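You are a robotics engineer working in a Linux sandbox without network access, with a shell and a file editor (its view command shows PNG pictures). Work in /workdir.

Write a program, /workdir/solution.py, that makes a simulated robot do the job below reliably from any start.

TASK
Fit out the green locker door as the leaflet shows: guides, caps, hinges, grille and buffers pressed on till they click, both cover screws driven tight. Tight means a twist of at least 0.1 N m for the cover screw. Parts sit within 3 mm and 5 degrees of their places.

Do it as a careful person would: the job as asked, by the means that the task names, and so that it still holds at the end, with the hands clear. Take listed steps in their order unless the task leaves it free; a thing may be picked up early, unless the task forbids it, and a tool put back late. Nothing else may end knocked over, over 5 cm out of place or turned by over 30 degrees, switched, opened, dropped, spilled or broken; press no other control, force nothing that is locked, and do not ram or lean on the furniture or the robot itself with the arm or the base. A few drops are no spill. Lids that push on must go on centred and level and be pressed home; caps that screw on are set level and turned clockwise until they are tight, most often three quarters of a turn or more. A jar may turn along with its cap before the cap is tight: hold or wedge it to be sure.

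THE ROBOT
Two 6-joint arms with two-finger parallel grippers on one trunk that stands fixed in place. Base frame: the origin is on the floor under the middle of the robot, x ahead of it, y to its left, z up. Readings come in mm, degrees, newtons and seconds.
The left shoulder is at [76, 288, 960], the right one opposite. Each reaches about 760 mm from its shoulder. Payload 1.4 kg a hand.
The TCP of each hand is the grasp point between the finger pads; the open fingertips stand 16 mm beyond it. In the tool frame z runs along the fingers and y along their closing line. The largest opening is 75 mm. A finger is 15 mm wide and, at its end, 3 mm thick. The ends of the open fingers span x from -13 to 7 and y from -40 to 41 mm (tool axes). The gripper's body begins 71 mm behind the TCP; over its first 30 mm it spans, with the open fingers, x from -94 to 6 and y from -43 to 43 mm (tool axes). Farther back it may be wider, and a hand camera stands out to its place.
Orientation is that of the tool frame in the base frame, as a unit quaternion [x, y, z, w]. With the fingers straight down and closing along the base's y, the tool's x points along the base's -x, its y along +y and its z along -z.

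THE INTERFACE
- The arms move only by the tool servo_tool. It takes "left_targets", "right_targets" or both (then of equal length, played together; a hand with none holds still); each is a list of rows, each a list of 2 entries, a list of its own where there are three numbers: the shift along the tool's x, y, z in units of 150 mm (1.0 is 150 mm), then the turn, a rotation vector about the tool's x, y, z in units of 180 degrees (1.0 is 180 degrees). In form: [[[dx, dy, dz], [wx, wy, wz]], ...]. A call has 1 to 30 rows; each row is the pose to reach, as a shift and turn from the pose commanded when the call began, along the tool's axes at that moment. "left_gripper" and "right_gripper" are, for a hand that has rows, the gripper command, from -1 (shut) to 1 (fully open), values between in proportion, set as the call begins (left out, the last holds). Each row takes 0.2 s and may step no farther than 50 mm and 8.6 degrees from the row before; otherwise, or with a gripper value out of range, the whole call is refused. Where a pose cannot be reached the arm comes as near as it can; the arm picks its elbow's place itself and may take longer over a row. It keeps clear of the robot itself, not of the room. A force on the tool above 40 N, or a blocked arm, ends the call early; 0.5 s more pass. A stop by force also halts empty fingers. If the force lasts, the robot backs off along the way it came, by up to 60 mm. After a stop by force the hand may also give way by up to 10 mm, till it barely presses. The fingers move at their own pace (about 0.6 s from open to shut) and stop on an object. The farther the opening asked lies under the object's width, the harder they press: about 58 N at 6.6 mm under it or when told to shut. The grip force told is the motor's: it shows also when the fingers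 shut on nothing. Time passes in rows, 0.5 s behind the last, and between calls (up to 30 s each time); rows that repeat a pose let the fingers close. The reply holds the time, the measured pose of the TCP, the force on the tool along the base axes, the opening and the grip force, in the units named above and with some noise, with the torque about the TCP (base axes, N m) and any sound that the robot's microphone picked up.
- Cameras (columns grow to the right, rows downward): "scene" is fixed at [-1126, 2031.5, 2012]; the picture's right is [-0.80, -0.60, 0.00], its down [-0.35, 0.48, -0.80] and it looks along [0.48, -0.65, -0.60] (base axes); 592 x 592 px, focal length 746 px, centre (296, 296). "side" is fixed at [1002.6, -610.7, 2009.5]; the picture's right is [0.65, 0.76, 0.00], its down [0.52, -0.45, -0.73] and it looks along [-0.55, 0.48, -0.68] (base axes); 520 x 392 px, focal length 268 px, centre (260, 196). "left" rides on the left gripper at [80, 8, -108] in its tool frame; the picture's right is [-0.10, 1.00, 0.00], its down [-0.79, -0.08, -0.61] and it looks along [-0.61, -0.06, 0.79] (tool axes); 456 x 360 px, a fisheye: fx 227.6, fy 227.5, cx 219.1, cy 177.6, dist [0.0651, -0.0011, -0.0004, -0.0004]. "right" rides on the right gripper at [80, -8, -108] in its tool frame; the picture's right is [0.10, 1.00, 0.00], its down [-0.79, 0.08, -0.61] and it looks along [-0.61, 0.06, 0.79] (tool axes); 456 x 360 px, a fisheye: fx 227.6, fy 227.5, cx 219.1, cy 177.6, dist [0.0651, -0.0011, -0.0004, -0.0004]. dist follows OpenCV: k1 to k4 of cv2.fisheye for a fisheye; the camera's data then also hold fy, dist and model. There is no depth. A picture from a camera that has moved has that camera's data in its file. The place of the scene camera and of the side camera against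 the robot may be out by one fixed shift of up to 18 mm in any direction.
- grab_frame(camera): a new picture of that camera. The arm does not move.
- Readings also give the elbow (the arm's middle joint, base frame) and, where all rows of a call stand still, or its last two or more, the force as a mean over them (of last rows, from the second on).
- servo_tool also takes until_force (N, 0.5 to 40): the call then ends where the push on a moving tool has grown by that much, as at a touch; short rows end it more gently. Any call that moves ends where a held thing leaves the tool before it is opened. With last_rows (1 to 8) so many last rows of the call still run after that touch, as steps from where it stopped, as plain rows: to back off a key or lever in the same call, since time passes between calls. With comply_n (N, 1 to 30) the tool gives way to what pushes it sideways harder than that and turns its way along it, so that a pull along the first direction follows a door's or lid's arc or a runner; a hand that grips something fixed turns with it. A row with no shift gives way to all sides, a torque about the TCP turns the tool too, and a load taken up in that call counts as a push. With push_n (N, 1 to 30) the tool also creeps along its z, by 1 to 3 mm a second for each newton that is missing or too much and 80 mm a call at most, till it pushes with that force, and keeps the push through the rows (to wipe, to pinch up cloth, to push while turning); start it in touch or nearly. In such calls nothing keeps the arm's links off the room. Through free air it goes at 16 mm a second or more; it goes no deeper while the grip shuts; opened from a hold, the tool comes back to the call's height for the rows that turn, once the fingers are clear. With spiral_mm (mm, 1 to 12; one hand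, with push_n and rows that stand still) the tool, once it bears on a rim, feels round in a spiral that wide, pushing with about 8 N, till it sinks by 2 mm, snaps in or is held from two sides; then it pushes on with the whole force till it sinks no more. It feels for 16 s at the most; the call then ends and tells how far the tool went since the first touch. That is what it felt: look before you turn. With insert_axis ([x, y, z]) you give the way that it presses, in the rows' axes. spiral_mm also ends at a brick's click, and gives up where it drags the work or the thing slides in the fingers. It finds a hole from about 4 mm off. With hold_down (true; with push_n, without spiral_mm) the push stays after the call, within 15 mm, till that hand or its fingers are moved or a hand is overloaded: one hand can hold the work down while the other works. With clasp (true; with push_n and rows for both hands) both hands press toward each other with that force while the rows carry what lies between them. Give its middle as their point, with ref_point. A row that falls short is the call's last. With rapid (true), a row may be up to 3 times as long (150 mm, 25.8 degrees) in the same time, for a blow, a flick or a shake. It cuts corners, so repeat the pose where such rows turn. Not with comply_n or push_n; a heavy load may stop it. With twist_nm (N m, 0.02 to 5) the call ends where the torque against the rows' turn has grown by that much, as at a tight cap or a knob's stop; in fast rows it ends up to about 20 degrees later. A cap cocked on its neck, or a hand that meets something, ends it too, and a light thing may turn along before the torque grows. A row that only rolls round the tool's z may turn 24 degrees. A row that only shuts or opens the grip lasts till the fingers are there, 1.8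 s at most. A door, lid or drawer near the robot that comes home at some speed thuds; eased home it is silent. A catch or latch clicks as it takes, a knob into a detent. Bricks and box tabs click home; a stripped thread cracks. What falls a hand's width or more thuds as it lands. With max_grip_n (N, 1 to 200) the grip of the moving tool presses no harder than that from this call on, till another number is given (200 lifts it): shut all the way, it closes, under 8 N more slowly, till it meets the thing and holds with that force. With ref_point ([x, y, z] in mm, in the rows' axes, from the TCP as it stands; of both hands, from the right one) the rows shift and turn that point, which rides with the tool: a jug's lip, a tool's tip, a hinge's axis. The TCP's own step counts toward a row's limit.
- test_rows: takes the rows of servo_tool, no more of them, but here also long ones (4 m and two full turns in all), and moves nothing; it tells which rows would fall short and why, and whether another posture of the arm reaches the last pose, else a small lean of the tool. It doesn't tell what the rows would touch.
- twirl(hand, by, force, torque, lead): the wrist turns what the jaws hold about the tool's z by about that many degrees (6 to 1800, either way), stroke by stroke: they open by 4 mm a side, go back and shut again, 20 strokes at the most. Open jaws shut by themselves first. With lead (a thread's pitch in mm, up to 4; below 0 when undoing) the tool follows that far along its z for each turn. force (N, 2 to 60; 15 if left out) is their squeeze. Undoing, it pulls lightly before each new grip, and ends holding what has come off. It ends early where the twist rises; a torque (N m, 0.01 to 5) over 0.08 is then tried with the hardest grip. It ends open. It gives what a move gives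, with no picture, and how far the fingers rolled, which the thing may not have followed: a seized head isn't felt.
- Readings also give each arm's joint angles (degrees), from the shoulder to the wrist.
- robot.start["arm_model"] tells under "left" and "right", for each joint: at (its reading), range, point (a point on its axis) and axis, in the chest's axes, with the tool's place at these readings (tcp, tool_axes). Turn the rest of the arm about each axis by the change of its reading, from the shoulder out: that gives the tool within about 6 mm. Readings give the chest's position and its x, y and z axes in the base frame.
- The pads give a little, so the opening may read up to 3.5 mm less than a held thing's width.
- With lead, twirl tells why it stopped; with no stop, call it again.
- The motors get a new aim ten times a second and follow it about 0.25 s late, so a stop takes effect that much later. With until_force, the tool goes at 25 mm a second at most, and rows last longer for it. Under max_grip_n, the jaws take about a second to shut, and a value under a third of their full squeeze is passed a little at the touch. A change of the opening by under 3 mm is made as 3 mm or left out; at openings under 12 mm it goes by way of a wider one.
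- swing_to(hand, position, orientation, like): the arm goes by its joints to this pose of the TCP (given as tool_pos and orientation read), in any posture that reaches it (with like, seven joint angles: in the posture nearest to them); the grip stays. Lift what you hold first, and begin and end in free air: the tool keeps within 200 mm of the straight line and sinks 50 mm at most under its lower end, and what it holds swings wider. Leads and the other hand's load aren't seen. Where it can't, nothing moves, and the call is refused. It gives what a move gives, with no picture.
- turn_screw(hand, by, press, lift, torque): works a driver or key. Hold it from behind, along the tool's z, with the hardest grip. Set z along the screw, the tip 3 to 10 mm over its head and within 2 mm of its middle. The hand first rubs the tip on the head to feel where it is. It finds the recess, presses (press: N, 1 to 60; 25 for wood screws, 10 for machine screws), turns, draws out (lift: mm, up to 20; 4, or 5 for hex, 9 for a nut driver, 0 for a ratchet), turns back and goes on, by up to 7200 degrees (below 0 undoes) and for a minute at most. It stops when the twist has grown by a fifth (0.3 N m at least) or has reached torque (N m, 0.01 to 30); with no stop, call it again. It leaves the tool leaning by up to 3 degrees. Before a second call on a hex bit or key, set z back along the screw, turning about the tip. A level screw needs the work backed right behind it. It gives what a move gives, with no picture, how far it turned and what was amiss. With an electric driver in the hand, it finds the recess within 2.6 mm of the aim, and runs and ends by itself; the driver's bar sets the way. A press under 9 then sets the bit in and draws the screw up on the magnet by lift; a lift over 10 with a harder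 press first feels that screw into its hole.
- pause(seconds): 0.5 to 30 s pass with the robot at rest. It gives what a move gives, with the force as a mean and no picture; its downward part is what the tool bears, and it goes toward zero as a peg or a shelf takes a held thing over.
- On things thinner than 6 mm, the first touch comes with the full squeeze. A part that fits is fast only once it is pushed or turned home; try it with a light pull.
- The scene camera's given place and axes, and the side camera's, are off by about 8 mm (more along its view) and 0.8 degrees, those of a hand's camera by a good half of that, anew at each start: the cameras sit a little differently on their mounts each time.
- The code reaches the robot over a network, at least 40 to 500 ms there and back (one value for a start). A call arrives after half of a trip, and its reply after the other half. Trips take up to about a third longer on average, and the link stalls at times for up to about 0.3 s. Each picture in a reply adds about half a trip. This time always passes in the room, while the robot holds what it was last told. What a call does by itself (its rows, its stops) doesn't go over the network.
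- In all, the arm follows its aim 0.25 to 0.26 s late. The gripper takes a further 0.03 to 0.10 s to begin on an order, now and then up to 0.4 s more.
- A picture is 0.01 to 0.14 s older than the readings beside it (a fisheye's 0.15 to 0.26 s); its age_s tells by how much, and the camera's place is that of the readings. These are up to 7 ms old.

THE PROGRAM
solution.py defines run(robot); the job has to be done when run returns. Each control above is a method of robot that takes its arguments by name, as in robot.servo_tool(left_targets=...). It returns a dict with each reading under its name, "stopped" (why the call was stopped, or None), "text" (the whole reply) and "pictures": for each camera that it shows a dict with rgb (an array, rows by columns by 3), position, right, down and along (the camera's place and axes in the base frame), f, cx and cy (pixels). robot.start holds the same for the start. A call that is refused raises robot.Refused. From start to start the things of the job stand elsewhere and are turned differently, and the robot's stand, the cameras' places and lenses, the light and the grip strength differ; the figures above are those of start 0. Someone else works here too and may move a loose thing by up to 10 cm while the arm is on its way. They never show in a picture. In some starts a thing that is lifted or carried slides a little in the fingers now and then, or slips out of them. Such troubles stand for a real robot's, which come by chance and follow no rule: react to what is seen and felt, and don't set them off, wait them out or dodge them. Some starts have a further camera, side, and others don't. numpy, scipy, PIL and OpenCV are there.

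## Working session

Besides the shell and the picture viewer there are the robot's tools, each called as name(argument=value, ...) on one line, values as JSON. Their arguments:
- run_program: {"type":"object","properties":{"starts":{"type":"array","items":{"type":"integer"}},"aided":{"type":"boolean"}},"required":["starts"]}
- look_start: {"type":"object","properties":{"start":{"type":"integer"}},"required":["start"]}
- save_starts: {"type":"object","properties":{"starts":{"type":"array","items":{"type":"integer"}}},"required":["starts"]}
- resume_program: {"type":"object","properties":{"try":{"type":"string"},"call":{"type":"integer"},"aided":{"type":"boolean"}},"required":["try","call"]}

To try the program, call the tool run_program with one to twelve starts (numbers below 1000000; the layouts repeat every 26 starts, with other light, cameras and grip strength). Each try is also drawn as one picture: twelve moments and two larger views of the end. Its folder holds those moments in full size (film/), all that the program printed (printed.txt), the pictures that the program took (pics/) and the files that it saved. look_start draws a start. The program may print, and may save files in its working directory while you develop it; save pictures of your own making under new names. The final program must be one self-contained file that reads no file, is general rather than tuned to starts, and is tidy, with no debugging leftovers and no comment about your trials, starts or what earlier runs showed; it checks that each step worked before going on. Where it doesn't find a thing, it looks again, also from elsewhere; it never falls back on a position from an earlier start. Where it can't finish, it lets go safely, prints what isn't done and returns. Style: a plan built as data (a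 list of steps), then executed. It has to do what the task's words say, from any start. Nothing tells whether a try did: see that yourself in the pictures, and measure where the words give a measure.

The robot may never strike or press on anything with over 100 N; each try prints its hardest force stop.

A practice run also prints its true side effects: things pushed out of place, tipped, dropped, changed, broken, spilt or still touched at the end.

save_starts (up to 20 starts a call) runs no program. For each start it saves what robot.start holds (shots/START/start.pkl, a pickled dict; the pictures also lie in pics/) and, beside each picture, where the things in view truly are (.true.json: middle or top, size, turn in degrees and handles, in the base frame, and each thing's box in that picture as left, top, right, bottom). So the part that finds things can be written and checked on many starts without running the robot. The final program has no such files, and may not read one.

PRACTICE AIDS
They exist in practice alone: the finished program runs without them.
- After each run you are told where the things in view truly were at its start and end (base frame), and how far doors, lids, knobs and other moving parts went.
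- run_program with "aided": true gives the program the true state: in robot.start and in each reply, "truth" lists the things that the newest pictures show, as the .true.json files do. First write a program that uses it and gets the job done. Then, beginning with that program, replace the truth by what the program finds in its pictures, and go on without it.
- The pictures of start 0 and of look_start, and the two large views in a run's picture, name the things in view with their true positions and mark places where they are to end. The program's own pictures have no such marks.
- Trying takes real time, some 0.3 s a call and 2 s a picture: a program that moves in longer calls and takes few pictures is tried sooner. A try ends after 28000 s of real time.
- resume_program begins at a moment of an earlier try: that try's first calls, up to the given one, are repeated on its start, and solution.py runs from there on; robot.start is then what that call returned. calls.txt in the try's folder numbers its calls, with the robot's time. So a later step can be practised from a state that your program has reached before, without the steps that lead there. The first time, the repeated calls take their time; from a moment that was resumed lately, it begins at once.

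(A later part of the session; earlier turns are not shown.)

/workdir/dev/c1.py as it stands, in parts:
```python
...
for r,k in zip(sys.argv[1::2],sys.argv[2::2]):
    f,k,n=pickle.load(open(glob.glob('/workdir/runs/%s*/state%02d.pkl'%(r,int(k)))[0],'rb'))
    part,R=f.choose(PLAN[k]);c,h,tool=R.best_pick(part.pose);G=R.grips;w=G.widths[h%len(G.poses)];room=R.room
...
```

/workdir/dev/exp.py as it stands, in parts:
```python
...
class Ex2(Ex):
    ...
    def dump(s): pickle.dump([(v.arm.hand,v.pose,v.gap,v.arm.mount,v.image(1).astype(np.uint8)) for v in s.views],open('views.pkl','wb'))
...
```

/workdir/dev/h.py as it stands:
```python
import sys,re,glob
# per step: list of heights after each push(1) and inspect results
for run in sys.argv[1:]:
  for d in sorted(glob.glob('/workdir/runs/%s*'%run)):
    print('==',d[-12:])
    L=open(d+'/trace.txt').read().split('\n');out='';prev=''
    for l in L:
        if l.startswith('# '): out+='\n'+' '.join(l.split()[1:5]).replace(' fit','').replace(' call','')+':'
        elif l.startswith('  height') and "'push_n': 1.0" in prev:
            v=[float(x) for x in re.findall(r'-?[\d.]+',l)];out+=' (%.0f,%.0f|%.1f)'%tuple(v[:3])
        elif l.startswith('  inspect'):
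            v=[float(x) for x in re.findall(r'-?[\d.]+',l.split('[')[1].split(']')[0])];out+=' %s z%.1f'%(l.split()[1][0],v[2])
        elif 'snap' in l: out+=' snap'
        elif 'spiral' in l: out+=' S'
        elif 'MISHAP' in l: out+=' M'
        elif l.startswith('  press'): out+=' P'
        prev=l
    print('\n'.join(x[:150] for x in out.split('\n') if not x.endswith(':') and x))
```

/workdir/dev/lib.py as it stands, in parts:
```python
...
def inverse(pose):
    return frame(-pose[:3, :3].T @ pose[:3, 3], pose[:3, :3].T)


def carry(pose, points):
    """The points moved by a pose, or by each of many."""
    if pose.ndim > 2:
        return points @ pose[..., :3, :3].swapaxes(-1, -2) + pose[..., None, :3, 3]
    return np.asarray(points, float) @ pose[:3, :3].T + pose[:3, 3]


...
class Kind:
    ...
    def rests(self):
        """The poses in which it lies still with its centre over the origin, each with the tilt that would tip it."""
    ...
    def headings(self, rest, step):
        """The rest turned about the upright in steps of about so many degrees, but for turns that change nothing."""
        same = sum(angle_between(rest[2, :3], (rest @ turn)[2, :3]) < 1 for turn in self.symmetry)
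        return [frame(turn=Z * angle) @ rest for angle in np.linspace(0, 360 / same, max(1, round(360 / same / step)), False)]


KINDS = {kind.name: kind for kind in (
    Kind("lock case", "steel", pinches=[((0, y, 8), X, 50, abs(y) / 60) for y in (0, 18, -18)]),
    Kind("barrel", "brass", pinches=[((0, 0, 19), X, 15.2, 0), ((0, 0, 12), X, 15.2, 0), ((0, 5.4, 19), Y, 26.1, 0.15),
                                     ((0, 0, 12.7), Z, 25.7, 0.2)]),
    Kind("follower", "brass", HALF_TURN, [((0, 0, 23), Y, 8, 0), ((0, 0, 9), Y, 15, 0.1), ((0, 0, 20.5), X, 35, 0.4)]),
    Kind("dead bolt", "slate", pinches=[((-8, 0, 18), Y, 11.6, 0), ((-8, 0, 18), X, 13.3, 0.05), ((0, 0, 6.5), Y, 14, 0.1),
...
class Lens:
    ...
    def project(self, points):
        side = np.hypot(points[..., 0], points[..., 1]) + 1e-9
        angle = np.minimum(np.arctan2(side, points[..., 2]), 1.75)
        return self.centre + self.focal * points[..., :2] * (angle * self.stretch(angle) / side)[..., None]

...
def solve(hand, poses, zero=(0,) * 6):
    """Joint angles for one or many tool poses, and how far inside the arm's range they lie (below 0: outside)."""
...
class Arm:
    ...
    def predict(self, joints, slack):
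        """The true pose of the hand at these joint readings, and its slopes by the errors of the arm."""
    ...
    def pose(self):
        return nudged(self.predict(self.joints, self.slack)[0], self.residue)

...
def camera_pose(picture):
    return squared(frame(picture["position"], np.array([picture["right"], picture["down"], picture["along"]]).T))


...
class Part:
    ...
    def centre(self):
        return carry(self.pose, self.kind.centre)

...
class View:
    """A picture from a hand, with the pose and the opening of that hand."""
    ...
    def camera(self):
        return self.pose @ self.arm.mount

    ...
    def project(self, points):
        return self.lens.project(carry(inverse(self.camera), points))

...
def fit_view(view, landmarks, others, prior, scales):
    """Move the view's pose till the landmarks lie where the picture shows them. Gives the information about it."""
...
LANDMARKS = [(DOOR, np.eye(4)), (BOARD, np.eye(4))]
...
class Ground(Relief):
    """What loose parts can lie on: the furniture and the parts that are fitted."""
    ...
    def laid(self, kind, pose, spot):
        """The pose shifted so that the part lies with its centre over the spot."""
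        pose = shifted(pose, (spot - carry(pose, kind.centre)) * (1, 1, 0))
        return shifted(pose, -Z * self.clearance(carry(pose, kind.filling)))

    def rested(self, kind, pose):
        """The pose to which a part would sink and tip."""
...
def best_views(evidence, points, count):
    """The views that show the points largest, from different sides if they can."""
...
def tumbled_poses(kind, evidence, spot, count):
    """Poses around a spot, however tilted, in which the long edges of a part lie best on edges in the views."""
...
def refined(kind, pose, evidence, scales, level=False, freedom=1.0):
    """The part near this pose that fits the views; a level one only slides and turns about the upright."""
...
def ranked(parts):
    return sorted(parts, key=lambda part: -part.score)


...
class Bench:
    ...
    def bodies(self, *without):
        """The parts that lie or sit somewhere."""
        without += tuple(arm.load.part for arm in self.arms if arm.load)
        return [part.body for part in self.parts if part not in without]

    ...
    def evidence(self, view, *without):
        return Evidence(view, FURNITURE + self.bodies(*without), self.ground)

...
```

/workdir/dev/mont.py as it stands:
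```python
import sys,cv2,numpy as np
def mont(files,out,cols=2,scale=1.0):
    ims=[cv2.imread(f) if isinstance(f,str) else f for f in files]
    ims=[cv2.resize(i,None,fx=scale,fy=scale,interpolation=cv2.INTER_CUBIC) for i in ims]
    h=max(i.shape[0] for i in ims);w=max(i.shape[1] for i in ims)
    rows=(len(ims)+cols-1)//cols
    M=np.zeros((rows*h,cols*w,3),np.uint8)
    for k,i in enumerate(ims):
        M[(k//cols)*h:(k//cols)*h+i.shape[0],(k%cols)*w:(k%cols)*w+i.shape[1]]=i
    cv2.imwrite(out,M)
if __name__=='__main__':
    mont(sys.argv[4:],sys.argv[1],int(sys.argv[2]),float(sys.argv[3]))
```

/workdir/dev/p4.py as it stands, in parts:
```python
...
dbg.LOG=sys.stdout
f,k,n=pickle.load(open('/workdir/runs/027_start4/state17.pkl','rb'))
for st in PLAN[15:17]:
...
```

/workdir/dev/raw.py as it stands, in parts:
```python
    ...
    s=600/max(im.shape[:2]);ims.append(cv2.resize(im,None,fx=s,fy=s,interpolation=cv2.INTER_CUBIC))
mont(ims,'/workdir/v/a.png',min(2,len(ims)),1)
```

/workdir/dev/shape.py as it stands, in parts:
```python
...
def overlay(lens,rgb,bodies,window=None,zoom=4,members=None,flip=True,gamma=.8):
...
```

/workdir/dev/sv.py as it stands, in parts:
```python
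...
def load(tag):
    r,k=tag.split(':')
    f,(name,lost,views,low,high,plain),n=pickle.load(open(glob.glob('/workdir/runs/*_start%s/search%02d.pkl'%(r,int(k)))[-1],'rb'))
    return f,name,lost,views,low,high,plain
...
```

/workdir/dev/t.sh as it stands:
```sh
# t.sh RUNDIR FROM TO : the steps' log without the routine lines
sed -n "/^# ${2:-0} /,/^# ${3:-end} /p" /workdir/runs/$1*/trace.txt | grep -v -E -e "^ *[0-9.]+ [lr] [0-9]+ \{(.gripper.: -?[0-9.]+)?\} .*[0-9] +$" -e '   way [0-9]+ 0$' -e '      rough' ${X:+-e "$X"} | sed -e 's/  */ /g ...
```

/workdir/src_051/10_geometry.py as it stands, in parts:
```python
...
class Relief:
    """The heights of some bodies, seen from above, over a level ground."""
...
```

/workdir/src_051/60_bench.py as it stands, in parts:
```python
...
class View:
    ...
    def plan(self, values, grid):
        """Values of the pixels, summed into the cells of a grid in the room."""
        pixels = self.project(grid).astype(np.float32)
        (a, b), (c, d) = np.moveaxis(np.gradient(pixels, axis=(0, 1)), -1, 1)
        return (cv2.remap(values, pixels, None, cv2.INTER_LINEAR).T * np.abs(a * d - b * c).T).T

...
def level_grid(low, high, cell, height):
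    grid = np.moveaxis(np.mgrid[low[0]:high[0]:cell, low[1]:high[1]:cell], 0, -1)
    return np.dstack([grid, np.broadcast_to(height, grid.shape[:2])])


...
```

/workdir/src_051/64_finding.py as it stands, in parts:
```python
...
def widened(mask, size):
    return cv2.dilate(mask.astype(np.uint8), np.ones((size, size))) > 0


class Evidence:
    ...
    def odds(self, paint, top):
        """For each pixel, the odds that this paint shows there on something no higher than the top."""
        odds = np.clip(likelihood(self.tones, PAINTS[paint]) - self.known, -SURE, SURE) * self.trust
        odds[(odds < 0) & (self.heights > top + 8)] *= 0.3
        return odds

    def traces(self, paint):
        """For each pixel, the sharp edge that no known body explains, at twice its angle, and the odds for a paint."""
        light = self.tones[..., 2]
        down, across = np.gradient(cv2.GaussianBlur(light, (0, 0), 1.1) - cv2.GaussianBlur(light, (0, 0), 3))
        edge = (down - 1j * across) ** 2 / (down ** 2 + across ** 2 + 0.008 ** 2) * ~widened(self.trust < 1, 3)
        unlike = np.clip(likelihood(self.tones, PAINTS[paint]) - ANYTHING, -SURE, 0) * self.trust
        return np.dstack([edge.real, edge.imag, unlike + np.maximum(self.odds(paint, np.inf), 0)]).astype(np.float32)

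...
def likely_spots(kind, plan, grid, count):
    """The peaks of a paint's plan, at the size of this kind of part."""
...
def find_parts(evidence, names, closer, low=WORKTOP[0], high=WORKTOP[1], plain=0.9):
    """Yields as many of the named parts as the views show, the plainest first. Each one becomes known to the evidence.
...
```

```bash
cd /workdir/dev; python h.py 051; grep -c MISHAP ../runs/051_*/trace.txt; X='look|eased|height|way|size|reachable|push_n' W=130 sh t.sh 051_start248 17 18 | head -70
```

```text
== 051_start238
1 lock case: T z-0.1
2 follower: T z0.1
3 barrel: S T z0.2
4 dead bolt: T z-0.2
5 rod guide: snap T z-0.1
6 rod guide: M snap T z-0.1
7 latch rod: M F z0.5 F z0.7 T z0.5
8 latch rod: T z0.3
10 lock cover: T z-0.2
11 cover screw: T z-0.5
12 cover screw: T z0.0
15 grille: F z0.4 T z1.8 P snap T z0.2
16 hinge: snap T z-0.2
17 hinge: snap T z-0.0
18 stiffener: T z-0.2
19 push cap: snap T z0.5
20 push cap: snap T z0.4
21 buffer: snap T z-0.0
22 buffer: M snap T z-0.1
== 051_start245
1 lock case: T z-0.0
2 follower: T z0.0
3 barrel: S T z0.3
4 dead bolt: T z0.2
5 rod guide: snap T z-0.1
6 rod guide: M snap T z-0.1
7 latch rod: T z0.4
8 latch rod: T z0.3
10 lock cover: T z0.0
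11 cover screw: T z-0.4
12 cover screw: T z0.1
15 grille: F z0.6 F z3.1 F z0.7 P T z0.9 P snap T z0.2
16 hinge: snap T z0.2
17 hinge: M snap T z0.1
18 stiffener: T z-0.7
19 push cap: snap T z0.4
20 push cap: snap T z0.4
21 buffer: snap T z0.0
22 buffer: M snap T z0.0
== 051_start246
1 lock case: T z-0.1
2 follower: T z0.0
3 barrel: F z0.2 F z0.1 F z0.2 T z0.2
4 dead bolt: S T z-0.1
5 rod guide: M T z0.3 snap T z-0.1
6 rod guide: snap T z0.0
7 latch rod: T z1.0
8 latch rod: T z0.1
10 lock cover: T z-0.2
11 cover screw: T z-0.4
12 cover screw: T z-0.3
15 grille: M M T z0.2 P snap T z0.0
16 hinge: M snap T z0.1
17 hinge: M T z0.4 P snap T z-0.0
18 stiffener: S S S M M T z-0.9
19 push cap: snap T z0.2
20 push cap: snap T z0.3
21 buffer: M snap T z-0.0
22 buffer: M snap T z-0.1
== 051_start248
1 lock case: T z-0.1
2 follower: T z0.9
3 barrel: T z0.2
4 dead bolt: M T z0.1
5 rod guide: snap T z-0.1
6 rod guide: snap T z-0.1
7 latch rod: M T z0.7
8 latch rod: M M M M T z0.1
10 lock cover: T z0.0 T z0.0 F z0.3 T z0.5 T z0.4 T z-0.1
11 cover screw: T z-0.5
12 cover screw: T z0.0
15 grille: F z1.4 F z-0.5 F z0.1 P T z0.6 P snap T z0.2
16 hinge: snap T z0.4
18 stiffener: T z-0.3
19 push cap: snap T z0.5
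20 push cap: snap T z0.5
21 buffer: snap T z0.0
22 buffer: snap T z-0.1
== 051_start250
1 lock case: T z-0.2
2 follower: M T z0.0
3 barrel: S T z0.3
4 dead bolt: M T z-0.2
5 rod guide: snap T z-0.1
6 rod guide: M snap T z-0.0
7 latch rod: T z0.3
8 latch rod: T z0.1
10 lock cover: T z0.0 T z0.7 T z0.1 T z-0.0 T z-0.0
11 cover screw: T z-0.3
12 cover screw: T z-0.3
15 grille: snap T z0.6
16 hinge: snap T z0.6
17 hinge: T z-0.1 P snap T z-0.1
18 stiffener: T z0.2
19 push cap: snap T z0.2
20 push cap: snap T z0.4
21 buffer: M snap T z0.0
22 buffer: M snap T z-0.1
== 051_start252
1 lock case: T z-0.1
2 follower: M T z0.5
3 barrel: F z0.1 F z0.0 F z-0.6 S S T z0.3
4 dead bolt: S T z0.1
5 rod guide: snap T z-0.1
6 rod guide: snap T z-0.2
7 latch rod: T z0.4
8 latch rod: M M M T z0.2
10 lock cover: T z-0.2
11 cover screw: T z-0.5
12 cover screw: T z-0.5
15 grille: F z1.0 T z1.0 P snap T z0.0
16 hinge: snap T z0.2
17 hinge: M snap T z0.3
18 stiffener: T z-0.7
19 push cap: snap T z0.4
20 push cap: snap T z0.5
21 buffer: snap T z-0.0
22 buffer: snap T z-0.1
== 051_start253
1 lock case: T z0.1
2 follower: T z0.8
3 barrel: T z0.5
4 dead bolt: M T z-0.0
5 rod guide: snap T z-0.1
6 rod guide: snap T z-0.1
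7 latch rod: T z-0.0
8 latch rod: T z0.4
10 lock cover: T z-0.2
11 cover screw: T z-0.2
12 cover screw: M T z-0.2
15 grille: T z0.5 P snap T z0.0
16 hinge: snap T z-0.2
17 hinge: snap T z-0.1
18 stiffener: T z0.0
19 push cap: snap T z0.8
20 push cap: snap T z0.5
21 buffer: M snap T z-0.0
22 buffer: M snap T z-0.0
../runs/051_start238/trace.txt:3
../runs/051_start245/trace.txt:3
../runs/051_start246/trace.txt:9
../runs/051_start248/trace.txt:6
../runs/051_start250/trace.txt:5
../runs/051_start252/trace.txt:5
../runs/051_start253/trace.txt:4

# 17 fit hinge call 1150 real 1726 cpu 366 [557676, 333480]
 fallen None
 hinge [192. -12. 7.] False 59/0.25/0.59 t178 59/0.25/0.59 t178 23/0.09/0.88 t2 14/0.26/0.12 t3 9/0.06/0.22 t176
 hinge [193. -119. -5.] True 46/0.24/1.19 t75 46/0.24/1.19 t75 38/-0.49/0.68 t103 0/0.00/0.00 t76 0/0.00/0.00 t104
 hinge [195. -43. -1.] True 27/0.20/0.48 t144 27/0.20/0.48 t144 13/-0.18/0.52 t34 2/0.04/0.10 t35 1/-0.07/0.15 t145
 gone []
 fallen None
# FAILED a hinge is nowhere to be seen
# 18 fit stiffener call 1241 real 1862 cpu 438 [557676, 296224]
```

```bash
cd /workdir/dev; sed -n '1,/^# 0 /p' ../runs/051_start248/trace.txt | grep -E "hinge|found|gone|fallen" | sed 's/  */ /g' | cut -c1-140; sed -n '/^# 17 /,/^# 18 /p' ../runs/051_start248/trace.txt | grep -E "rough" | sed 's/  */ /g' | head -60; ls ../runs/051_start248/ ../runs/051_start248/film
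```

```text
found lock cover [-144. -404. 26.] 713/1.49/1.56 True
found stiffener [-162. -0. 6.] 1562/1.72/1.72 True
found lock case [102. 330. 4.] 521/1.29/1.54 True
found grille [ 65. -334. 8.] 517/1.10/2.13 True
 rough hinge [ -78 -277 0] 0.76
 hinge [ -75. -283. 12.] True 463/1.52/1.90 t0 466/1.51/1.93 t1 226/1.15/0.63 t178 196/0.91/0.75 t177 163/0.77/0.63 t4
found hinge [ -75. -283. 12.] 463/1.52/1.90 True
 rough hinge [-141 350 0] 0.35
 hinge [-143. 360. 7.] True 43/0.15/0.37 t75 49/0.14/0.44 t67 33/-0.30/0.54 t68 31/-0.10/0.39 t115 19/-0.10/0.41 t101
 rough hinge [105 218 0] -0.00
found rod guide [-142. 351. 8.] 177/1.59/1.64 True
 rough hinge [107.1 226.6 0. ] -0.00
found dead bolt [107. 227. 9.] 149/0.85/1.58 True
found follower [-56. 426. 12.] 115/0.66/1.51 True
found barrel [-199. 278. 14.] 97/0.59/1.50 True
found push cap [ 18. -293. 9.] 119/1.10/2.33 True
found push cap [ 133. -211. 10.] 76/0.83/2.00 True
found buffer [ 92. -236. 7.] 97/0.95/2.00 True
found buffer [ 129. -292. 7.] 66/0.77/1.86 True
found latch rod [ 4. 394. 15.] 363/1.36/1.87 True
found latch rod [ 6. 344. 15.] 387/1.45/1.93 True
 rough hinge [ 6 452 0] 0.21
 hinge [ 4. 433. 9.] False 21/-0.21/0.46 t10 21/-0.21/0.46 t10 12/-0.26/0.44 t7 -7/-0.54/0.24 t169 -24/-0.60/0.17 t165
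 rough hinge [ 126 -367 0] -0.08
 rough hinge [-168 -199 0] -0.21
 rough hinge [-180 -271 0] -0.21
 rough hinge [-24 440 0] 0.19
 hinge [ 6. 439. 5.] False 23/-0.21/0.38 t80 23/-0.21/0.38 t80 0/-0.40/0.31 t83 -1/-0.46/0.40 t100 -3/-0.49/0.25 t104
found screwdriver [ -47. -402. 17.] 268/0.63/1.08 False
 rough hinge [ -1.3 448. -0. ] 0.20
 hinge [ 5. 439. 3.] False 24/-0.15/0.41 t83 24/-0.15/0.41 t83 -1/-0.37/0.27 t87 -3/-0.46/0.38 t98 -5/-0.50/0.25 t93
found rod guide [ -1. 448. 0.] 274/1.09/1.48 True
found cover screw [-168. -202. 4.] 55/0.87/1.45 True
found cover screw [-183. -270. 5.] 64/0.83/1.23 True
 fallen None
 rough hinge [ 126 -367 0] -0.11
 rough hinge [ 171 -136 0] 0.08
 hinge [ 185. -124. -1.] True 60/0.06/1.07 t0 64/0.07/1.13 t6 29/-0.12/0.98 t173 18/-0.24/0.67 t175 2/-0.58/0.20 t6
 rough hinge [180 -22 0] 0.05
 rough hinge [177 -61 0] 0.09
 hinge [201. -13. 3.] False 19/0.27/0.36 t168 19/0.27/0.36 t168 16/0.22/0.30 t8 10/0.30/0.18 t165 0/-0.30/0.03 t11
 rough hinge [183 11 0] 0.05
 rough hinge [ -9 428 0] 0.01
 rough hinge [ 185.3 -123.6 -0. ] 0.14
 hinge [186. -83. 1.] False 64/0.23/0.59 t5 64/0.23/0.59 t5 36/0.08/0.48 t167 26/-0.44/0.53 t175 4/-0.42/0.19 t9
 rough hinge [ 171 -148 0] 0.12
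 hinge [ 174. -129. 5.] False 61/-0.14/0.63 t156 61/-0.14/0.63 t156 46/-0.14/0.54 t28 42/-0.34/0.82 t153 -17/-1.14/0.22 t24
 rough hinge [189 44 0] 0.18
 hinge [199. 7. 2.] True 23/0.40/0.21 t127 26/0.48/0.30 t150 25/0.53/0.39 t136 18/0.33/0.26 t30 11/0.21/0.34 t31
 rough hinge [327 260 0] 0.08
 rough hinge [180 -94 0] 0.10
 hinge [190. -57. 2.] False 54/0.33/0.43 t173 54/0.33/0.43 t173 32/0.33/0.48 t7 12/0.22/0.26 t167 0/0.00/0.00 t7
 rough hinge [192 77 0] 0.20
 rough hinge [ 327 -208 0] 0.05
 rough hinge [195 146 0] 0.06
 rough hinge [327 311 0] 0.06
 rough hinge [195 113 0] 0.07
 rough hinge [201 206 0] 0.05
 gone []
 fallen None
 rough hinge [ 126 -367 0] -0.09
 rough hinge [183 -22 0] 0.14
 hinge [192. -31. 5.] False 50/0.23/0.48 t154 50/0.23/0.48 t154 44/0.38/0.51 t30 23/0.22/0.23 t149 9/-0.74/0.47 t22
 rough hinge [186 11 0] 0.17
 rough hinge [180 -61 0] 0.12
 rough hinge [189 44 0] 0.18
 hinge [197. 7. 5.] False 33/0.47/0.29 t153 33/0.47/0.29 t153 25/0.48/0.29 t153 24/0.31/0.30 t25 1/0.17/0.02 t26
 rough hinge [177 -94 0] 0.09
 hinge [189. -47. 8.] False 43/0.15/0.32 t149 43/0.15/0.32 t149 34/0.32/0.34 t28 20/0.10/0.19 t146 9/-0.35/0.41 t29
 rough hinge [327 260 0] 0.07
 rough hinge [ 171 -145 0] 0.11
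 hinge [ 197. -128. -5.] False 59/0.44/1.46 t73 59/0.44/1.46 t73 39/0.07/0.54 t104 24/0.42/0.55 t73 0/0.00/0.00 t106
 rough hinge [192 77 0] 0.22
 rough hinge [327 317 0] 0.05
 rough hinge [ 327 -208 0] 0.08
 rough hinge [201 179 0] 0.06
 rough hinge [198 146 0] 0.07
 hinge [218. 150. 4.] False 6/0.09/0.22 t106 6/0.09/0.22 t106 4/0.21/0.09 t73 4/-0.07/0.13 t69 0/0.00/0.00 t106
 rough hinge [195 113 0] 0.08
 rough hinge [204 212 0] 0.07
 rough hinge [ 126 -367 0] -0.12
 rough hinge [-78 137 0] 0.01
 rough hinge [ -48 -133 0] -0.06
 rough hinge [183 8 0] 0.06
 rough hinge [72 95 0] 0.00
 rough hinge [180 -55 0] 0.11
 rough hinge [ 171 -136 0] 0.08
 rough hinge [186 44 0] 0.10
 rough hinge [195 143 0] 0.06
 rough hinge [177 -88 0] 0.08
 rough hinge [192.3 -12.3 0. ] 0.02
 rough hinge [327 260 0] 0.05
 rough hinge [198 185 0] 0.04
 rough hinge [201 218 0] 0.05
 rough hinge [327 314 0] 0.03
 rough hinge [183 -25 0] 0.01
 rough hinge [192 110 0] 0.03
 rough hinge [ 126 -367 0] -0.10
 rough hinge [-75 134 0] -0.04
 rough hinge [75 95 0] -0.03
 rough hinge [327 257 0] 0.06
 rough hinge [ -42 -133 0] -0.12
 rough hinge [327 317 0] 0.02
 rough hinge [183 -22 0] 0.03
 rough hinge [180 -58 0] 0.03
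 rough hinge [183 11 0] 0.03
 rough hinge [195 146 0] 0.03
 rough hinge [198 191 0] 0.05
 rough hinge [ 174 -130 0] 0.02
 rough hinge [189 44 0] 0.00
 rough hinge [177 -91 0] 0.02
 rough hinge [192 77 0] 0.02
../runs/051_start248/:
calls.txt
film
film.png
o
pics
printed.txt
solution.py
state00.pkl
state01.pkl
state02.pkl
state03.pkl
state04.pkl
state05.pkl
state06.pkl
state07.pkl
state08.pkl
state09.pkl
state10.pkl
state11.pkl
state12.pkl
state13.pkl
state14.pkl
state15.pkl
state16.pkl
state17.pkl
state18.pkl
state19.pkl
state20.pkl
state21.pkl
state22.pkl
state99.pkl
trace.txt

../runs/051_start248/film:
00_0s.png
01_51s.png
02_106s.png
03_218s.png
04_386s.png
05_633s.png
06_1073s.png
07_1320s.png
08_1632s.png
09_2009s.png
10_2470s.png
11_2952s.png
```

View /workdir/runs/051_start248/film.png

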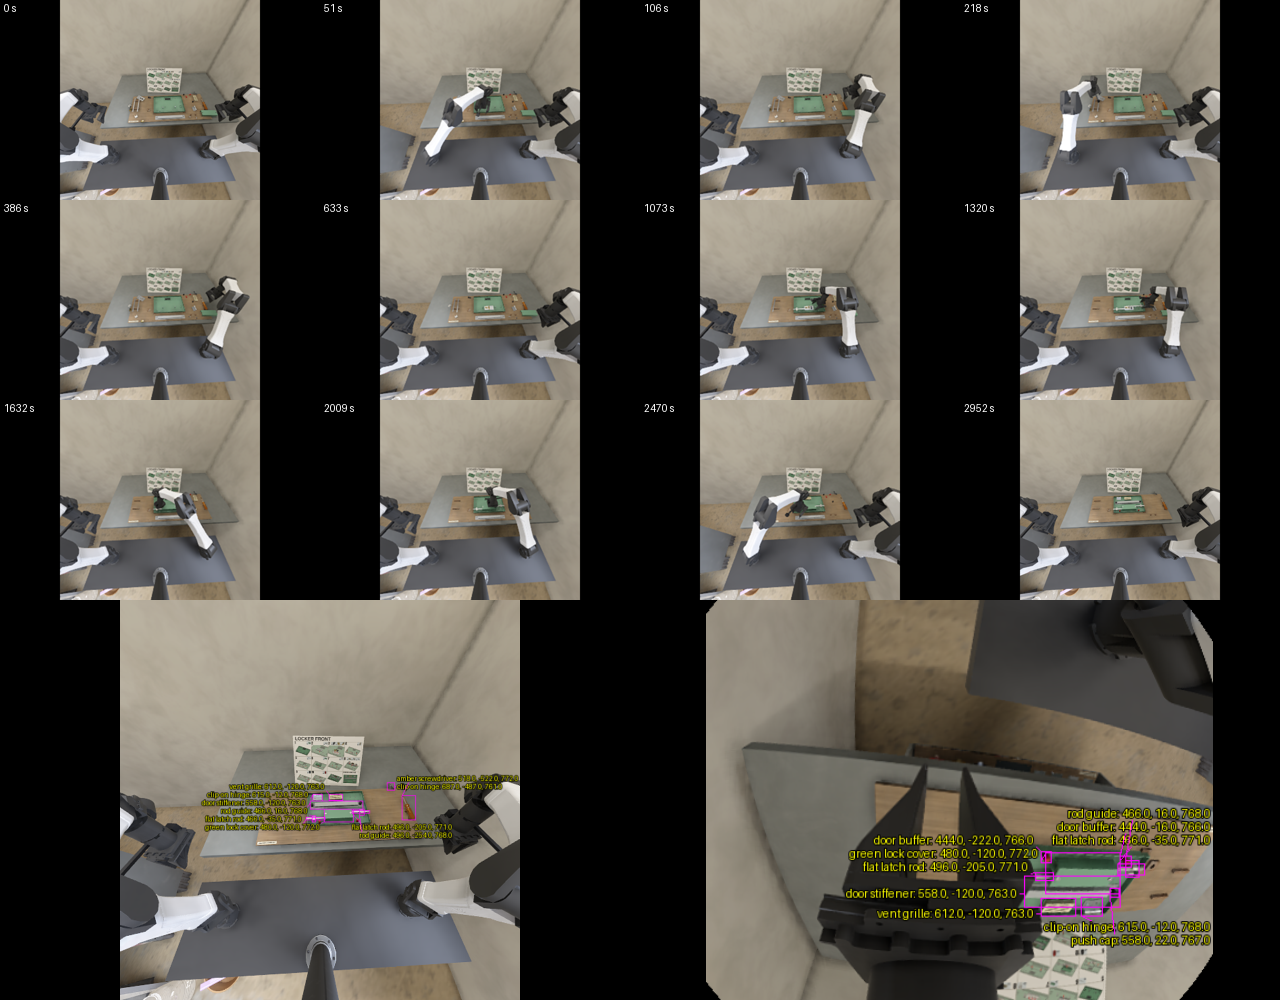

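```bash
cd /workdir/dev; cat raw.py | head -30; cat > sp.py <<'EOF'
import sys,pickle,glob,json,cv2,numpy as np,lib,dbg
from lib import *
from mont import mont
d=glob.glob('/workdir/runs/'+sys.argv[1])[0];spot=np.array(eval(sys.argv[2]),float);lo,hi=map(int,sys.argv[3].split('-'))
f,k,n=pickle.load(open(d+'/state17.pkl','rb'));lens=f.arms[1].lens
out=[]
for j in sorted(glob.glob(d+'/pics/*.json')):
    c=json.load(open(j));name=j.split('/')[-1]
    if 'left' not in name and 'right' not in name: continue
    n=int(name.split('_')[0])
    if not lo<=n<=hi: continue
    cam=camera_pose(c);p=carry(inverse(cam),spot);u=lens.project(p[None])[0]
    if p[2]>0 and 20<u[0]<436 and 10<u[1]<270: out.append((np.linalg.norm(p),name,u,j))
ims=[]
for dist,name,u,j in sorted(out,key=first)[:8]:
    im=cv2.imread(j[:-5]+'.png');im=cv2.copyMakeBorder(im,60,60,60,60,0);x,y=(u+60).astype(int);im=cv2.resize(im[y-55:y+55,x-55:x+55][::-1,::-1],None,fx=2.7,fy=2.7,interpolation=cv2.INTER_CUBIC)
    cv2.putText(im,'%s %d'%(name[:-5],dist),(2,14),0,.5,(0,255,255),1);ims.append(im)
mont(ims,'/workdir/v/a.png',4,1)
EOF
ls ../runs/051_start248/pics | sed -n '1,3p;$p'; python sp.py 051_start248 '(687,-487,761)' 0-5000
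```

```text
import sys,glob,cv2,numpy as np
from mont import mont
d=glob.glob('/workdir/runs/'+sys.argv[1]+'*')[0]
calls=[int(l.split()[0]) for l in open(d+'/calls.txt') if 'grab_frame' in l]
pics=sorted((p for p in glob.glob(d+'/pics/*.png') if not p.split('/')[-1].startswith('000')),key=lambda p:int(p.split('/')[-1].split('_')[0]))
print(len(calls),len(pics))
ims=[]
for a in sys.argv[2:]:
    c,*box=map(int,a.split(','));k=int(np.argmin(np.abs(np.array(calls)-c)))-len(calls)
    im=cv2.imread(pics[k]);print(c,calls[k],pics[k])
    if box: x,y,h=box;im=im[max(0,y-h):y+h,max(0,x-h):x+h]
    s=600/max(im.shape[:2]);ims.append(cv2.resize(im,None,fx=s,fy=s,interpolation=cv2.INTER_CUBIC))
mont(ims,'/workdir/v/a.png',min(2,len(ims)),1)
000_left.json
000_left.png
000_right.json
986_right.png
```

View /workdir/v/a.png

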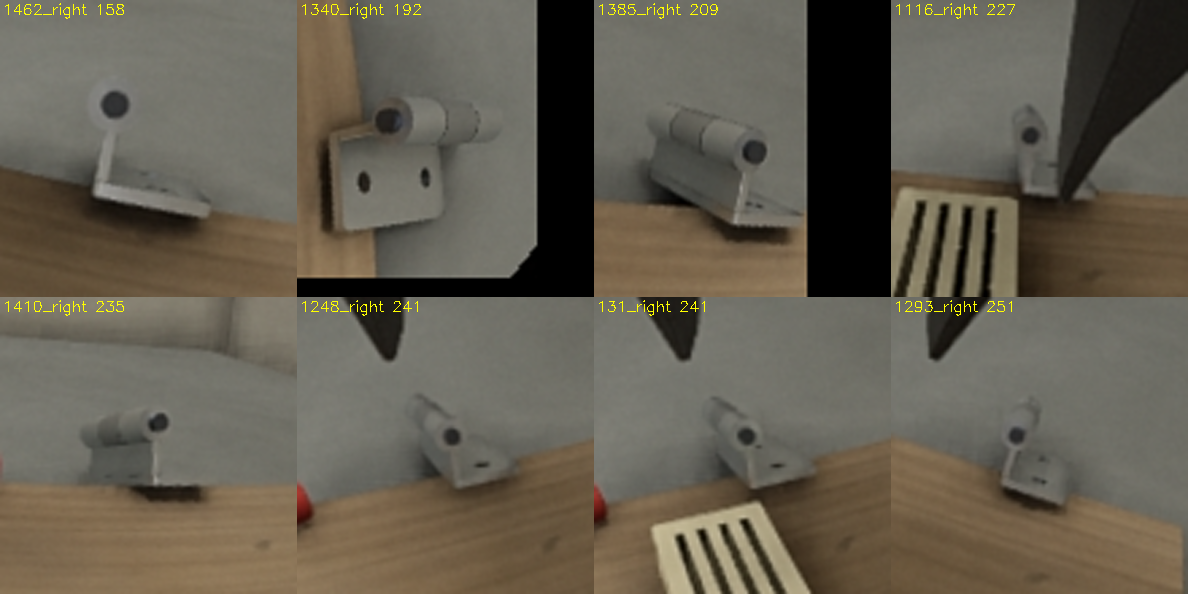

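```bash
cd /workdir/dev; cat > rv.py <<'EOF'
"""rebuild views of a run from its pictures"""
import sys,pickle,glob,json,cv2,numpy as np,lib,dbg,re,copy
from lib import *
from mont import mont
from shape import overlay
def views_of(run,state,lo,hi,gap=75):
    d=glob.glob('/workdir/runs/'+run)[0]
    f,k,n=pickle.load(open(d+'/state%02d.pkl'%state,'rb'))
    calls=[int(l.split()[0]) for l in open(d+'/calls.txt') if 'grab_frame' in l]
    pics=sorted((p for p in glob.glob(d+'/pics/*.png') if not p.split('/')[-1].startswith('000')),key=lambda p:int(p.split('/')[-1].split('_')[0]))
    st=json.load(open(d+'/pics/000_left.json'));V=[]
    for c,p in zip(calls,pics[-len(calls):]):
        if not lo<=c<=hi: continue
        arm=f.arms['right' in p];pic=json.load(open(p[:-4]+'.json'));pic['rgb']=cv2.imread(p)[...,::-1].copy()
        s=1 if arm.hand=='left' else -1
        tool=camera_pose(pic)@inverse(arm.mount);j=solve(arm.hand,tool)[0]
        v=View(arm,pic);v.gap=gap;v.pose=arm.predict(j,0)[0]
        fit_view(v,LANDMARKS,f.bodies(),np.diag([8,8,8,2,2,2.])**2,(8,8,4,4,2,2,1,1));v.call=c;V.append(v)
    return f,V
def pic(v,bodies=(),text='',spot=None,h=55):
    eye=inverse(v.camera);c=v.project(spot)
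    im=overlay(v.lens,v.rgb.astype(np.float32),[(m,eye@T) for m,T in bodies],(np.clip(c,h,[456-h,360-h])-h,np.clip(c,h,[456-h,360-h])+h),3,[0],gamma=.9).copy()
    cv2.putText(im,text,(2,14),0,.5,(0,255,255),1);return im
if __name__=='__main__':
    f,V=views_of(sys.argv[1],int(sys.argv[2]),int(sys.argv[3]),int(sys.argv[4]))
    import copyreg;copyreg.pickle(lib.Kind,lambda k:(dbg.kind_named,(k.name,)))
    for a in f.arms: a.lens.tables={}
    pickle.dump((f,V),open(sys.argv[5],'wb'));print(len(V),[v.call for v in V])
EOF
python rv.py 051_start248 17 1150 1241 /tmp/v248.pkl; cat > t248.py <<'EOF'
from rv import *
import time
lib.log=print
f,V=pickle.load(open('/tmp/v248.pkl','rb'));f.ground=Ground(p.body for p in f.parts if p.fitted)
kind=KINDS['hinge'];spot=np.array([126,-367,0.]);true=np.array([152,-367,9.])
ev=[f.evidence(v) for v in V[:18]];near=best_views(ev,spot[None],4);print([(e.view.call,int(np.linalg.norm(e.view.camera[:3,3]-true))) for e in near])
t=time.time();P=tumbled_poses(kind,near,spot,6);print(time.time()-t)
parts=ranked(refined(kind,p,near,(2,2,1,1)) for p in P)
for p in parts: print(p.centre.round(),p.info,p.pose[2,:3].round(2))
t=time.time()
P=[f.ground.rested(kind,f.ground.laid(kind,p,true)) for p in kind.headings(kind.rests[0][0],30)]
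parts2=ranked(refined(kind,p,near,(4,2,2,1,1)) for p in P);print(time.time()-t)
for p in parts2[:4]: print(p.centre.round(),p.info,p.pose[2,:3].round(2))
mont([pic(e.view,[p.body],p.info,true) for p in (parts[0],parts2[0]) for e in near],'/workdir/v/a.png',4,1)
EOF
python t248.py
```

```text
39 [1150, 1156, 1159, 1161, 1163, 1165, 1167, 1169, 1171, 1173, 1177, 1180, 1182, 1184, 1186, 1188, 1190, 1192, 1194, 1196, 1198, 1202, 1205, 1207, 1209, 1211, 1213, 1215, 1217, 1219, 1223, 1226, 1228, 1230, 1232, 1234, 1236, 1238, 1240]
[(1184, 249), (1182, 330), (1186, 338), (1156, 551)]
10.624772787094116
[ 152. -360.    9.] 30/-0.32/0.59 [0.2 0.4 0.9]
[ 152. -360.    8.] 27/-0.34/0.65 [0.3 0.3 0.9]
[ 156. -355.   11.] 2/-0.55/0.37 [-0.4 -0.4  0.8]
[ 159. -353.   12.] 0/-0.66/0.35 [ 0.9  0.3 -0.3]
[ 165. -370.    8.] -6/-0.84/0.32 [-0.4  0.4  0.8]
[ 164. -372.   10.] -14/-0.91/0.34 [-0.7  0.4  0.6]
2.6375811100006104
[ 149. -367.    2.] 20/-0.25/0.43 [-0.9 -0.3  0.3]
[ 153. -373.   -0.] 1/-0.45/0.29 [-0.9 -0.3  0.1]
[ 154. -366.    2.] -1/-0.41/0.24 [-0.9  0.3  0.3]
[ 151. -362.    3.] -1/-0.50/0.28 [-0.9 -0.3  0.4]
```

View /workdir/v/a.png

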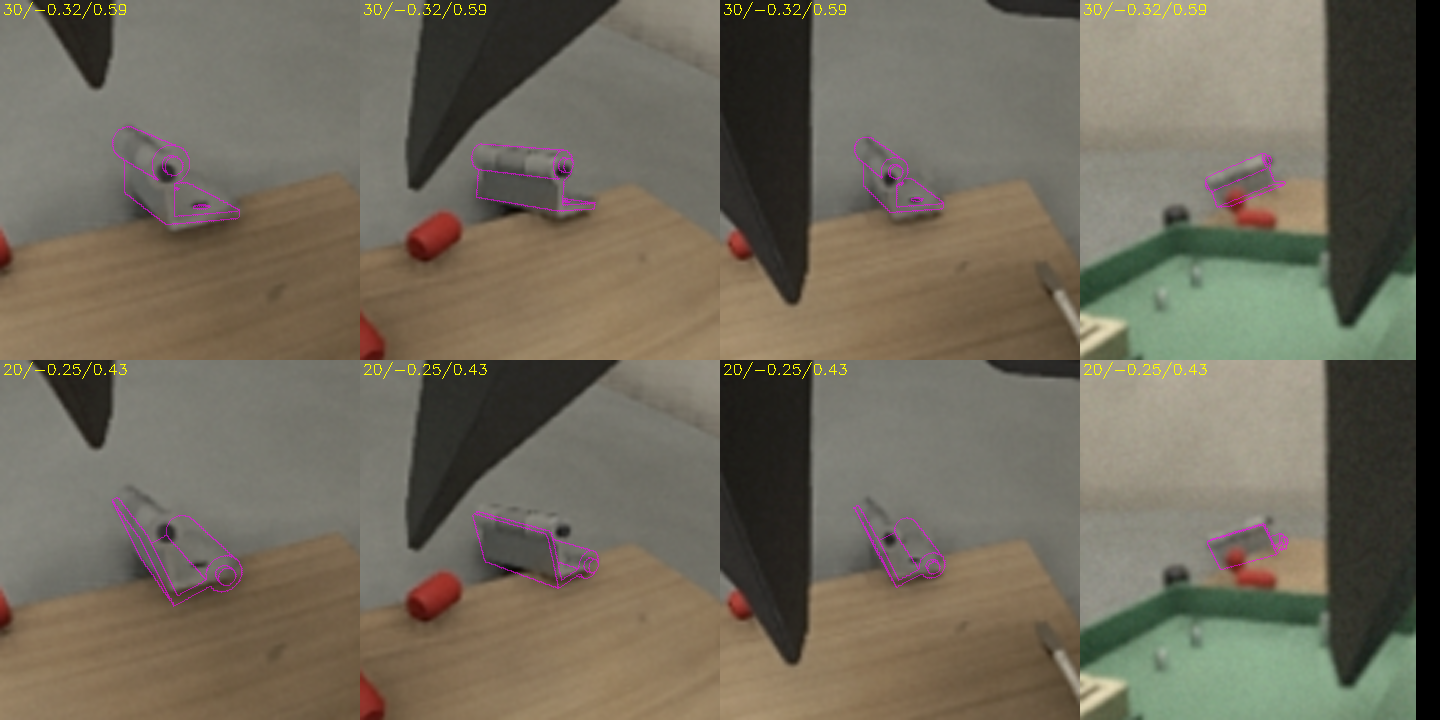

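```bash
cd /workdir/dev; cat > t249.py <<'EOF'
from rv import *
import time
lib.log=lambda *a:0
def edge_plan(evidence,grid):
    level,total=np.dstack([grid[...,:2],evidence[0].ground.level(grid)+5]),0
    for each in evidence:
        t=each.traces('steel');e=np.hypot(t[...,0],t[...,1])
        total+=each.view.plan(np.dstack([np.float32(each.trust==1),e*(each.heights<-5)]),level)
    return total[...,1]/(total[...,0]+4)
ims=[]
for fn in sys.argv[1:]:
    fn,*drop=fn.split(':')
    f,V=pickle.load(open(fn,'rb'));f.ground=Ground(p.body for p in f.parts if p.fitted)
    gone=[p for p in f.parts if p.kind.name in drop and p.centre[2]<8 and GROUND.level(p.centre)<0];print([(p.kind.name,p.centre.round()) for p in gone])
    ev=[f.evidence(v,*gone) for v in V[:18]];grid=level_grid(*WORKTOP,3,0)
    taken=Relief(ev[0].bodies,*WORKTOP,TABLE-1)
    free=(GROUND.at(grid)>=TABLE)&~widened(taken.at(grid)>f.ground.at(grid),3)
    P=edge_plan(ev,grid)
    for k in ('hinge','cover screw'):
        kind=KINDS[k];B=cv2.GaussianBlur(P*free,(0,0),np.clip(kind.girth/4,2.5,10)/3)
        print(k,[(s[:2].astype(int).tolist(),round(float(B[int((s[0]+330)/3),int((s[1]+640)/3)]),2)) for s in likely_spots(kind,P*free,grid,10)])
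    im=cv2.cvtColor(np.uint8(np.clip(P*500,0,255)),cv2.COLOR_GRAY2BGR);im[~free,0]=120;ims.append(cv2.resize(im[::-1,::-1],None,fx=1.5,fy=1.5))
mont(ims,'/workdir/v/a.png',2,1)
EOF
for r in 245 238 253; do python rv.py 051_start$r 0 0 70 /tmp/v$r.pkl >/dev/null; done; python t249.py /tmp/v248.pkl /tmp/v245.pkl:hinge "/tmp/v238.pkl:cover screw" "/tmp/v253.pkl:cover screw"
```

```text
[]
hinge [([171, -367], 0.54), ([204, -370], 0.38), ([198, -181], 0.28), ([174, 113], 0.27), ([183, -397], 0.27), ([174, 146], 0.27), ([168, -208], 0.26), ([177, 188], 0.25), ([171, 80], 0.23), ([234, 269], 0.23)]
cover screw [([168, -367], 0.61), ([192, -370], 0.57), ([156, -352], 0.51), ([159, -385], 0.45), ([-204, -142], 0.42), ([-204, -4], 0.41), ([210, -367], 0.41), ([-204, -91], 0.41), ([198, -178], 0.41), ([-204, -73], 0.39)]
[('hinge', array([-211., -299.,   -0.]))]
hinge [([-216, -268], 0.37), ([-213, 215], 0.34), ([-219, 173], 0.32), ([183, 281], 0.32), ([174, 182], 0.3), ([171, -19], 0.3), ([186, -277], 0.28), ([192, -154], 0.28), ([243, 194], 0.28), ([207, 185], 0.28)]
cover screw [([-225, 182], 0.54), ([-207, 215], 0.52), ([201, 182], 0.48), ([168, 176], 0.47), ([-213, -262], 0.46), ([-207, 176], 0.46), ([-228, 137], 0.46), ([219, 185], 0.44), ([-219, -280], 0.44), ([237, 188], 0.44)]
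[('cover screw', array([-215., -260.,   -8.]))]
hinge [([171, -37], 0.34), ([174, -76], 0.34), ([192, 257], 0.33), ([177, -127], 0.33), ([-216, -262], 0.32), ([177, -160], 0.31), ([225, 260], 0.31), ([168, -4], 0.3), ([90, 449], 0.29), ([177, -241], 0.29)]
cover screw [([174, -34], 0.54), ([183, 254], 0.52), ([-228, 227], 0.5), ([174, -52], 0.49), ([162, 167], 0.49), ([90, 437], 0.49), ([177, -79], 0.49), ([174, -16], 0.49), ([-207, 221], 0.48), ([162, 143], 0.47)]
[('cover screw', array([-206., -200.,   -7.]))]
hinge [([-213, -199], 0.37), ([177, -151], 0.35), ([189, -181], 0.27), ([-213, 122], 0.26), ([-213, 272], 0.26), ([210, 323], 0.26), ([168, -214], 0.25), ([-213, 176], 0.25), ([177, 317], 0.25), ([243, 326], 0.23)]
cover screw [([-210, -196], 0.62), ([-228, 125], 0.5), ([-207, 170], 0.46), ([-228, 167], 0.46), ([180, -157], 0.45), ([-207, 128], 0.43), ([-207, 278], 0.42), ([183, -175], 0.42), ([-210, -214], 0.42), ([177, 314], 0.42)]
```

View /workdir/v/a.png

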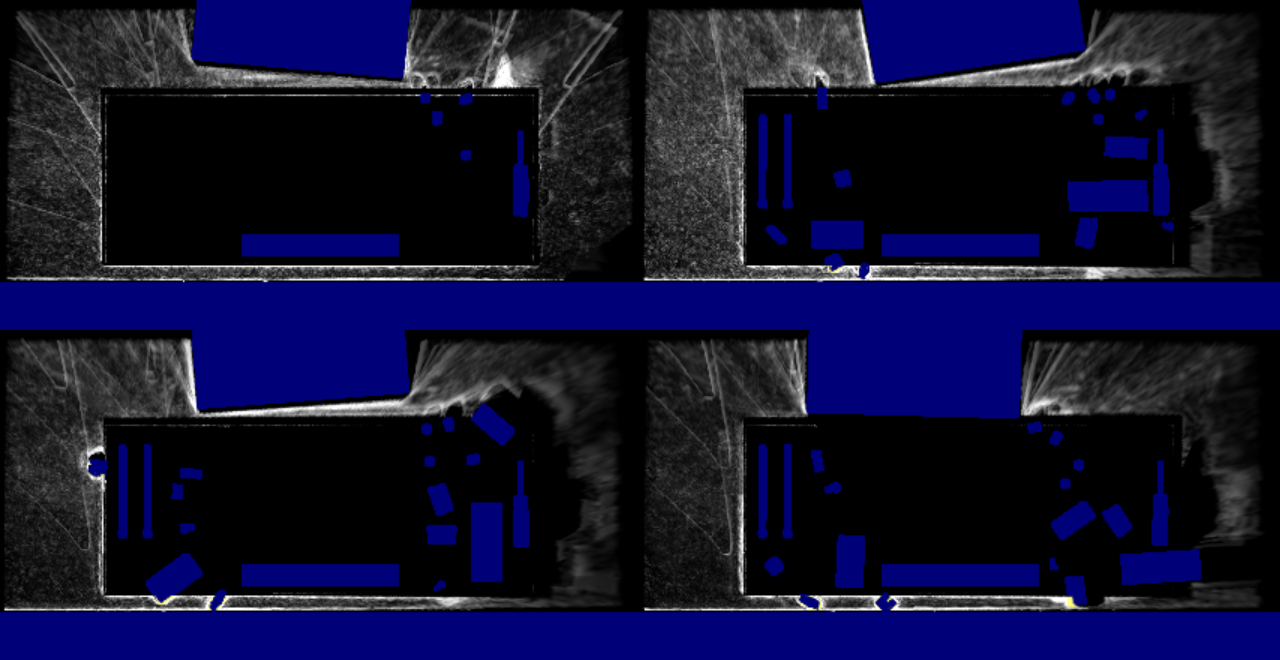

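```bash
cd /workdir/dev; cat > t250.py <<'EOF'
from rv import *
import time
lib.log=lambda *a:print(*a) if 'rough' not in a[0] or abs(a[2][1]+367)<40 else 0
def doubt_table(s,amount,gain):
    t=s.traces('steel');e=t[...,:2]*np.hypot(t[...,0],t[...,1])[...,None]**2
    m=cv2.GaussianBlur(np.dstack([e,np.hypot(e[...,0],e[...,1])]),(0,0),4)
    corner=m[...,2]-np.hypot(m[...,0],m[...,1])
    s.corner=corner
    s.known-=amount*np.clip(gain*corner-0.3,0,1)*(s.heights<TABLE+0.1)
if __name__=='__main__':
  f,V=pickle.load(open('/tmp/v248.pkl','rb'));f.ground=Ground(p.body for p in f.parts if p.fitted)
  ev=[f.evidence(v) for v in V[:18]]
  for e in ev: doubt_table(e,4,12)
  true=np.array([152,-367,9.]);near=best_views(ev,true[None],3)
  ims=[]
  for e in near:
    ims.append(e.view.rgb[::-1,::-1,::-1]);ims.append(cv2.cvtColor(np.uint8(np.clip(e.corner*12*255,0,255)),cv2.COLOR_GRAY2BGR)[::-1,::-1]);ims.append(cv2.cvtColor(np.uint8(128+63*e.odds('steel',14)),cv2.COLOR_GRAY2BGR)[::-1,::-1])
  mont([np.ascontiguousarray(i[90:]) for i in ims[:6]],'/workdir/v/a.png',3,1)
  t=time.time();print([(p.centre,p.info) for p in find_parts(ev,['hinge'],lambda s:[],plain=.6)],time.time()-t)
EOF
python t250.py
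```

```text
      rough hinge [ 141 -355    0] 0.39
    hinge [ 155. -366.    7.] True 57/0.73/0.37 t19 61/0.71/0.38 t10 57/0.62/0.29 t170 53/0.67/0.36 t16 48/0.61/0.35 t166
      rough hinge [ 171 -367    0] 0.48
    hinge [ 146. -361.    8.] True 54/0.72/0.33 t124 60/0.59/0.33 t166 58/0.65/0.36 t11 50/0.72/0.37 t14 40/0.47/0.29 t167
      rough hinge [ 204 -367    0] 0.54
    hinge [ 150. -364.    7.] False 58/0.72/0.42 t167 58/0.72/0.42 t167 57/0.86/0.38 t5 49/0.46/0.32 t167 41/0.66/0.37 t7
      rough hinge [ 147 -388    0] 0.42
    hinge [ 155. -367.    7.] True 58/0.71/0.35 t20 58/0.71/0.35 t20 57/0.68/0.27 t162 52/0.76/0.37 t18 43/0.52/0.30 t160
      rough hinge [ 117 -376    0] 0.32
    hinge [ 155. -367.    7.] True 59/0.71/0.36 t19 59/0.71/0.36 t19 57/0.68/0.27 t162 52/0.76/0.38 t18 46/0.55/0.33 t159
    hinge [192.  12.   0.] True 57/0.22/0.89 t26 57/0.23/0.89 t25 54/0.28/0.60 t150 22/0.26/0.25 t149 3/0.11/0.23 t28
    hinge [229. 224. -14.] False 17/0.12/0.51 t48 17/0.12/0.51 t48 9/0.25/0.40 t133 2/-0.34/0.23 t47 0/0.01/0.02 t133
    hinge [189. -92.  -1.] True 63/-0.12/0.96 t0 63/-0.12/0.96 t0 28/-0.68/0.87 t179 23/-0.35/0.87 t179 2/-0.33/0.14 t1
    hinge [186. -49.  -1.] True 37/-0.03/0.40 t143 37/0.12/0.31 t168 31/0.22/0.37 t18 4/-0.04/0.08 t166 -6/-0.15/0.09 t13
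found hinge [192.  12.   0.] 57/0.22/0.89 True
[(array([192. ,  12. ,   0.4]), '57/0.22/0.89')] 74.99170017242432
```

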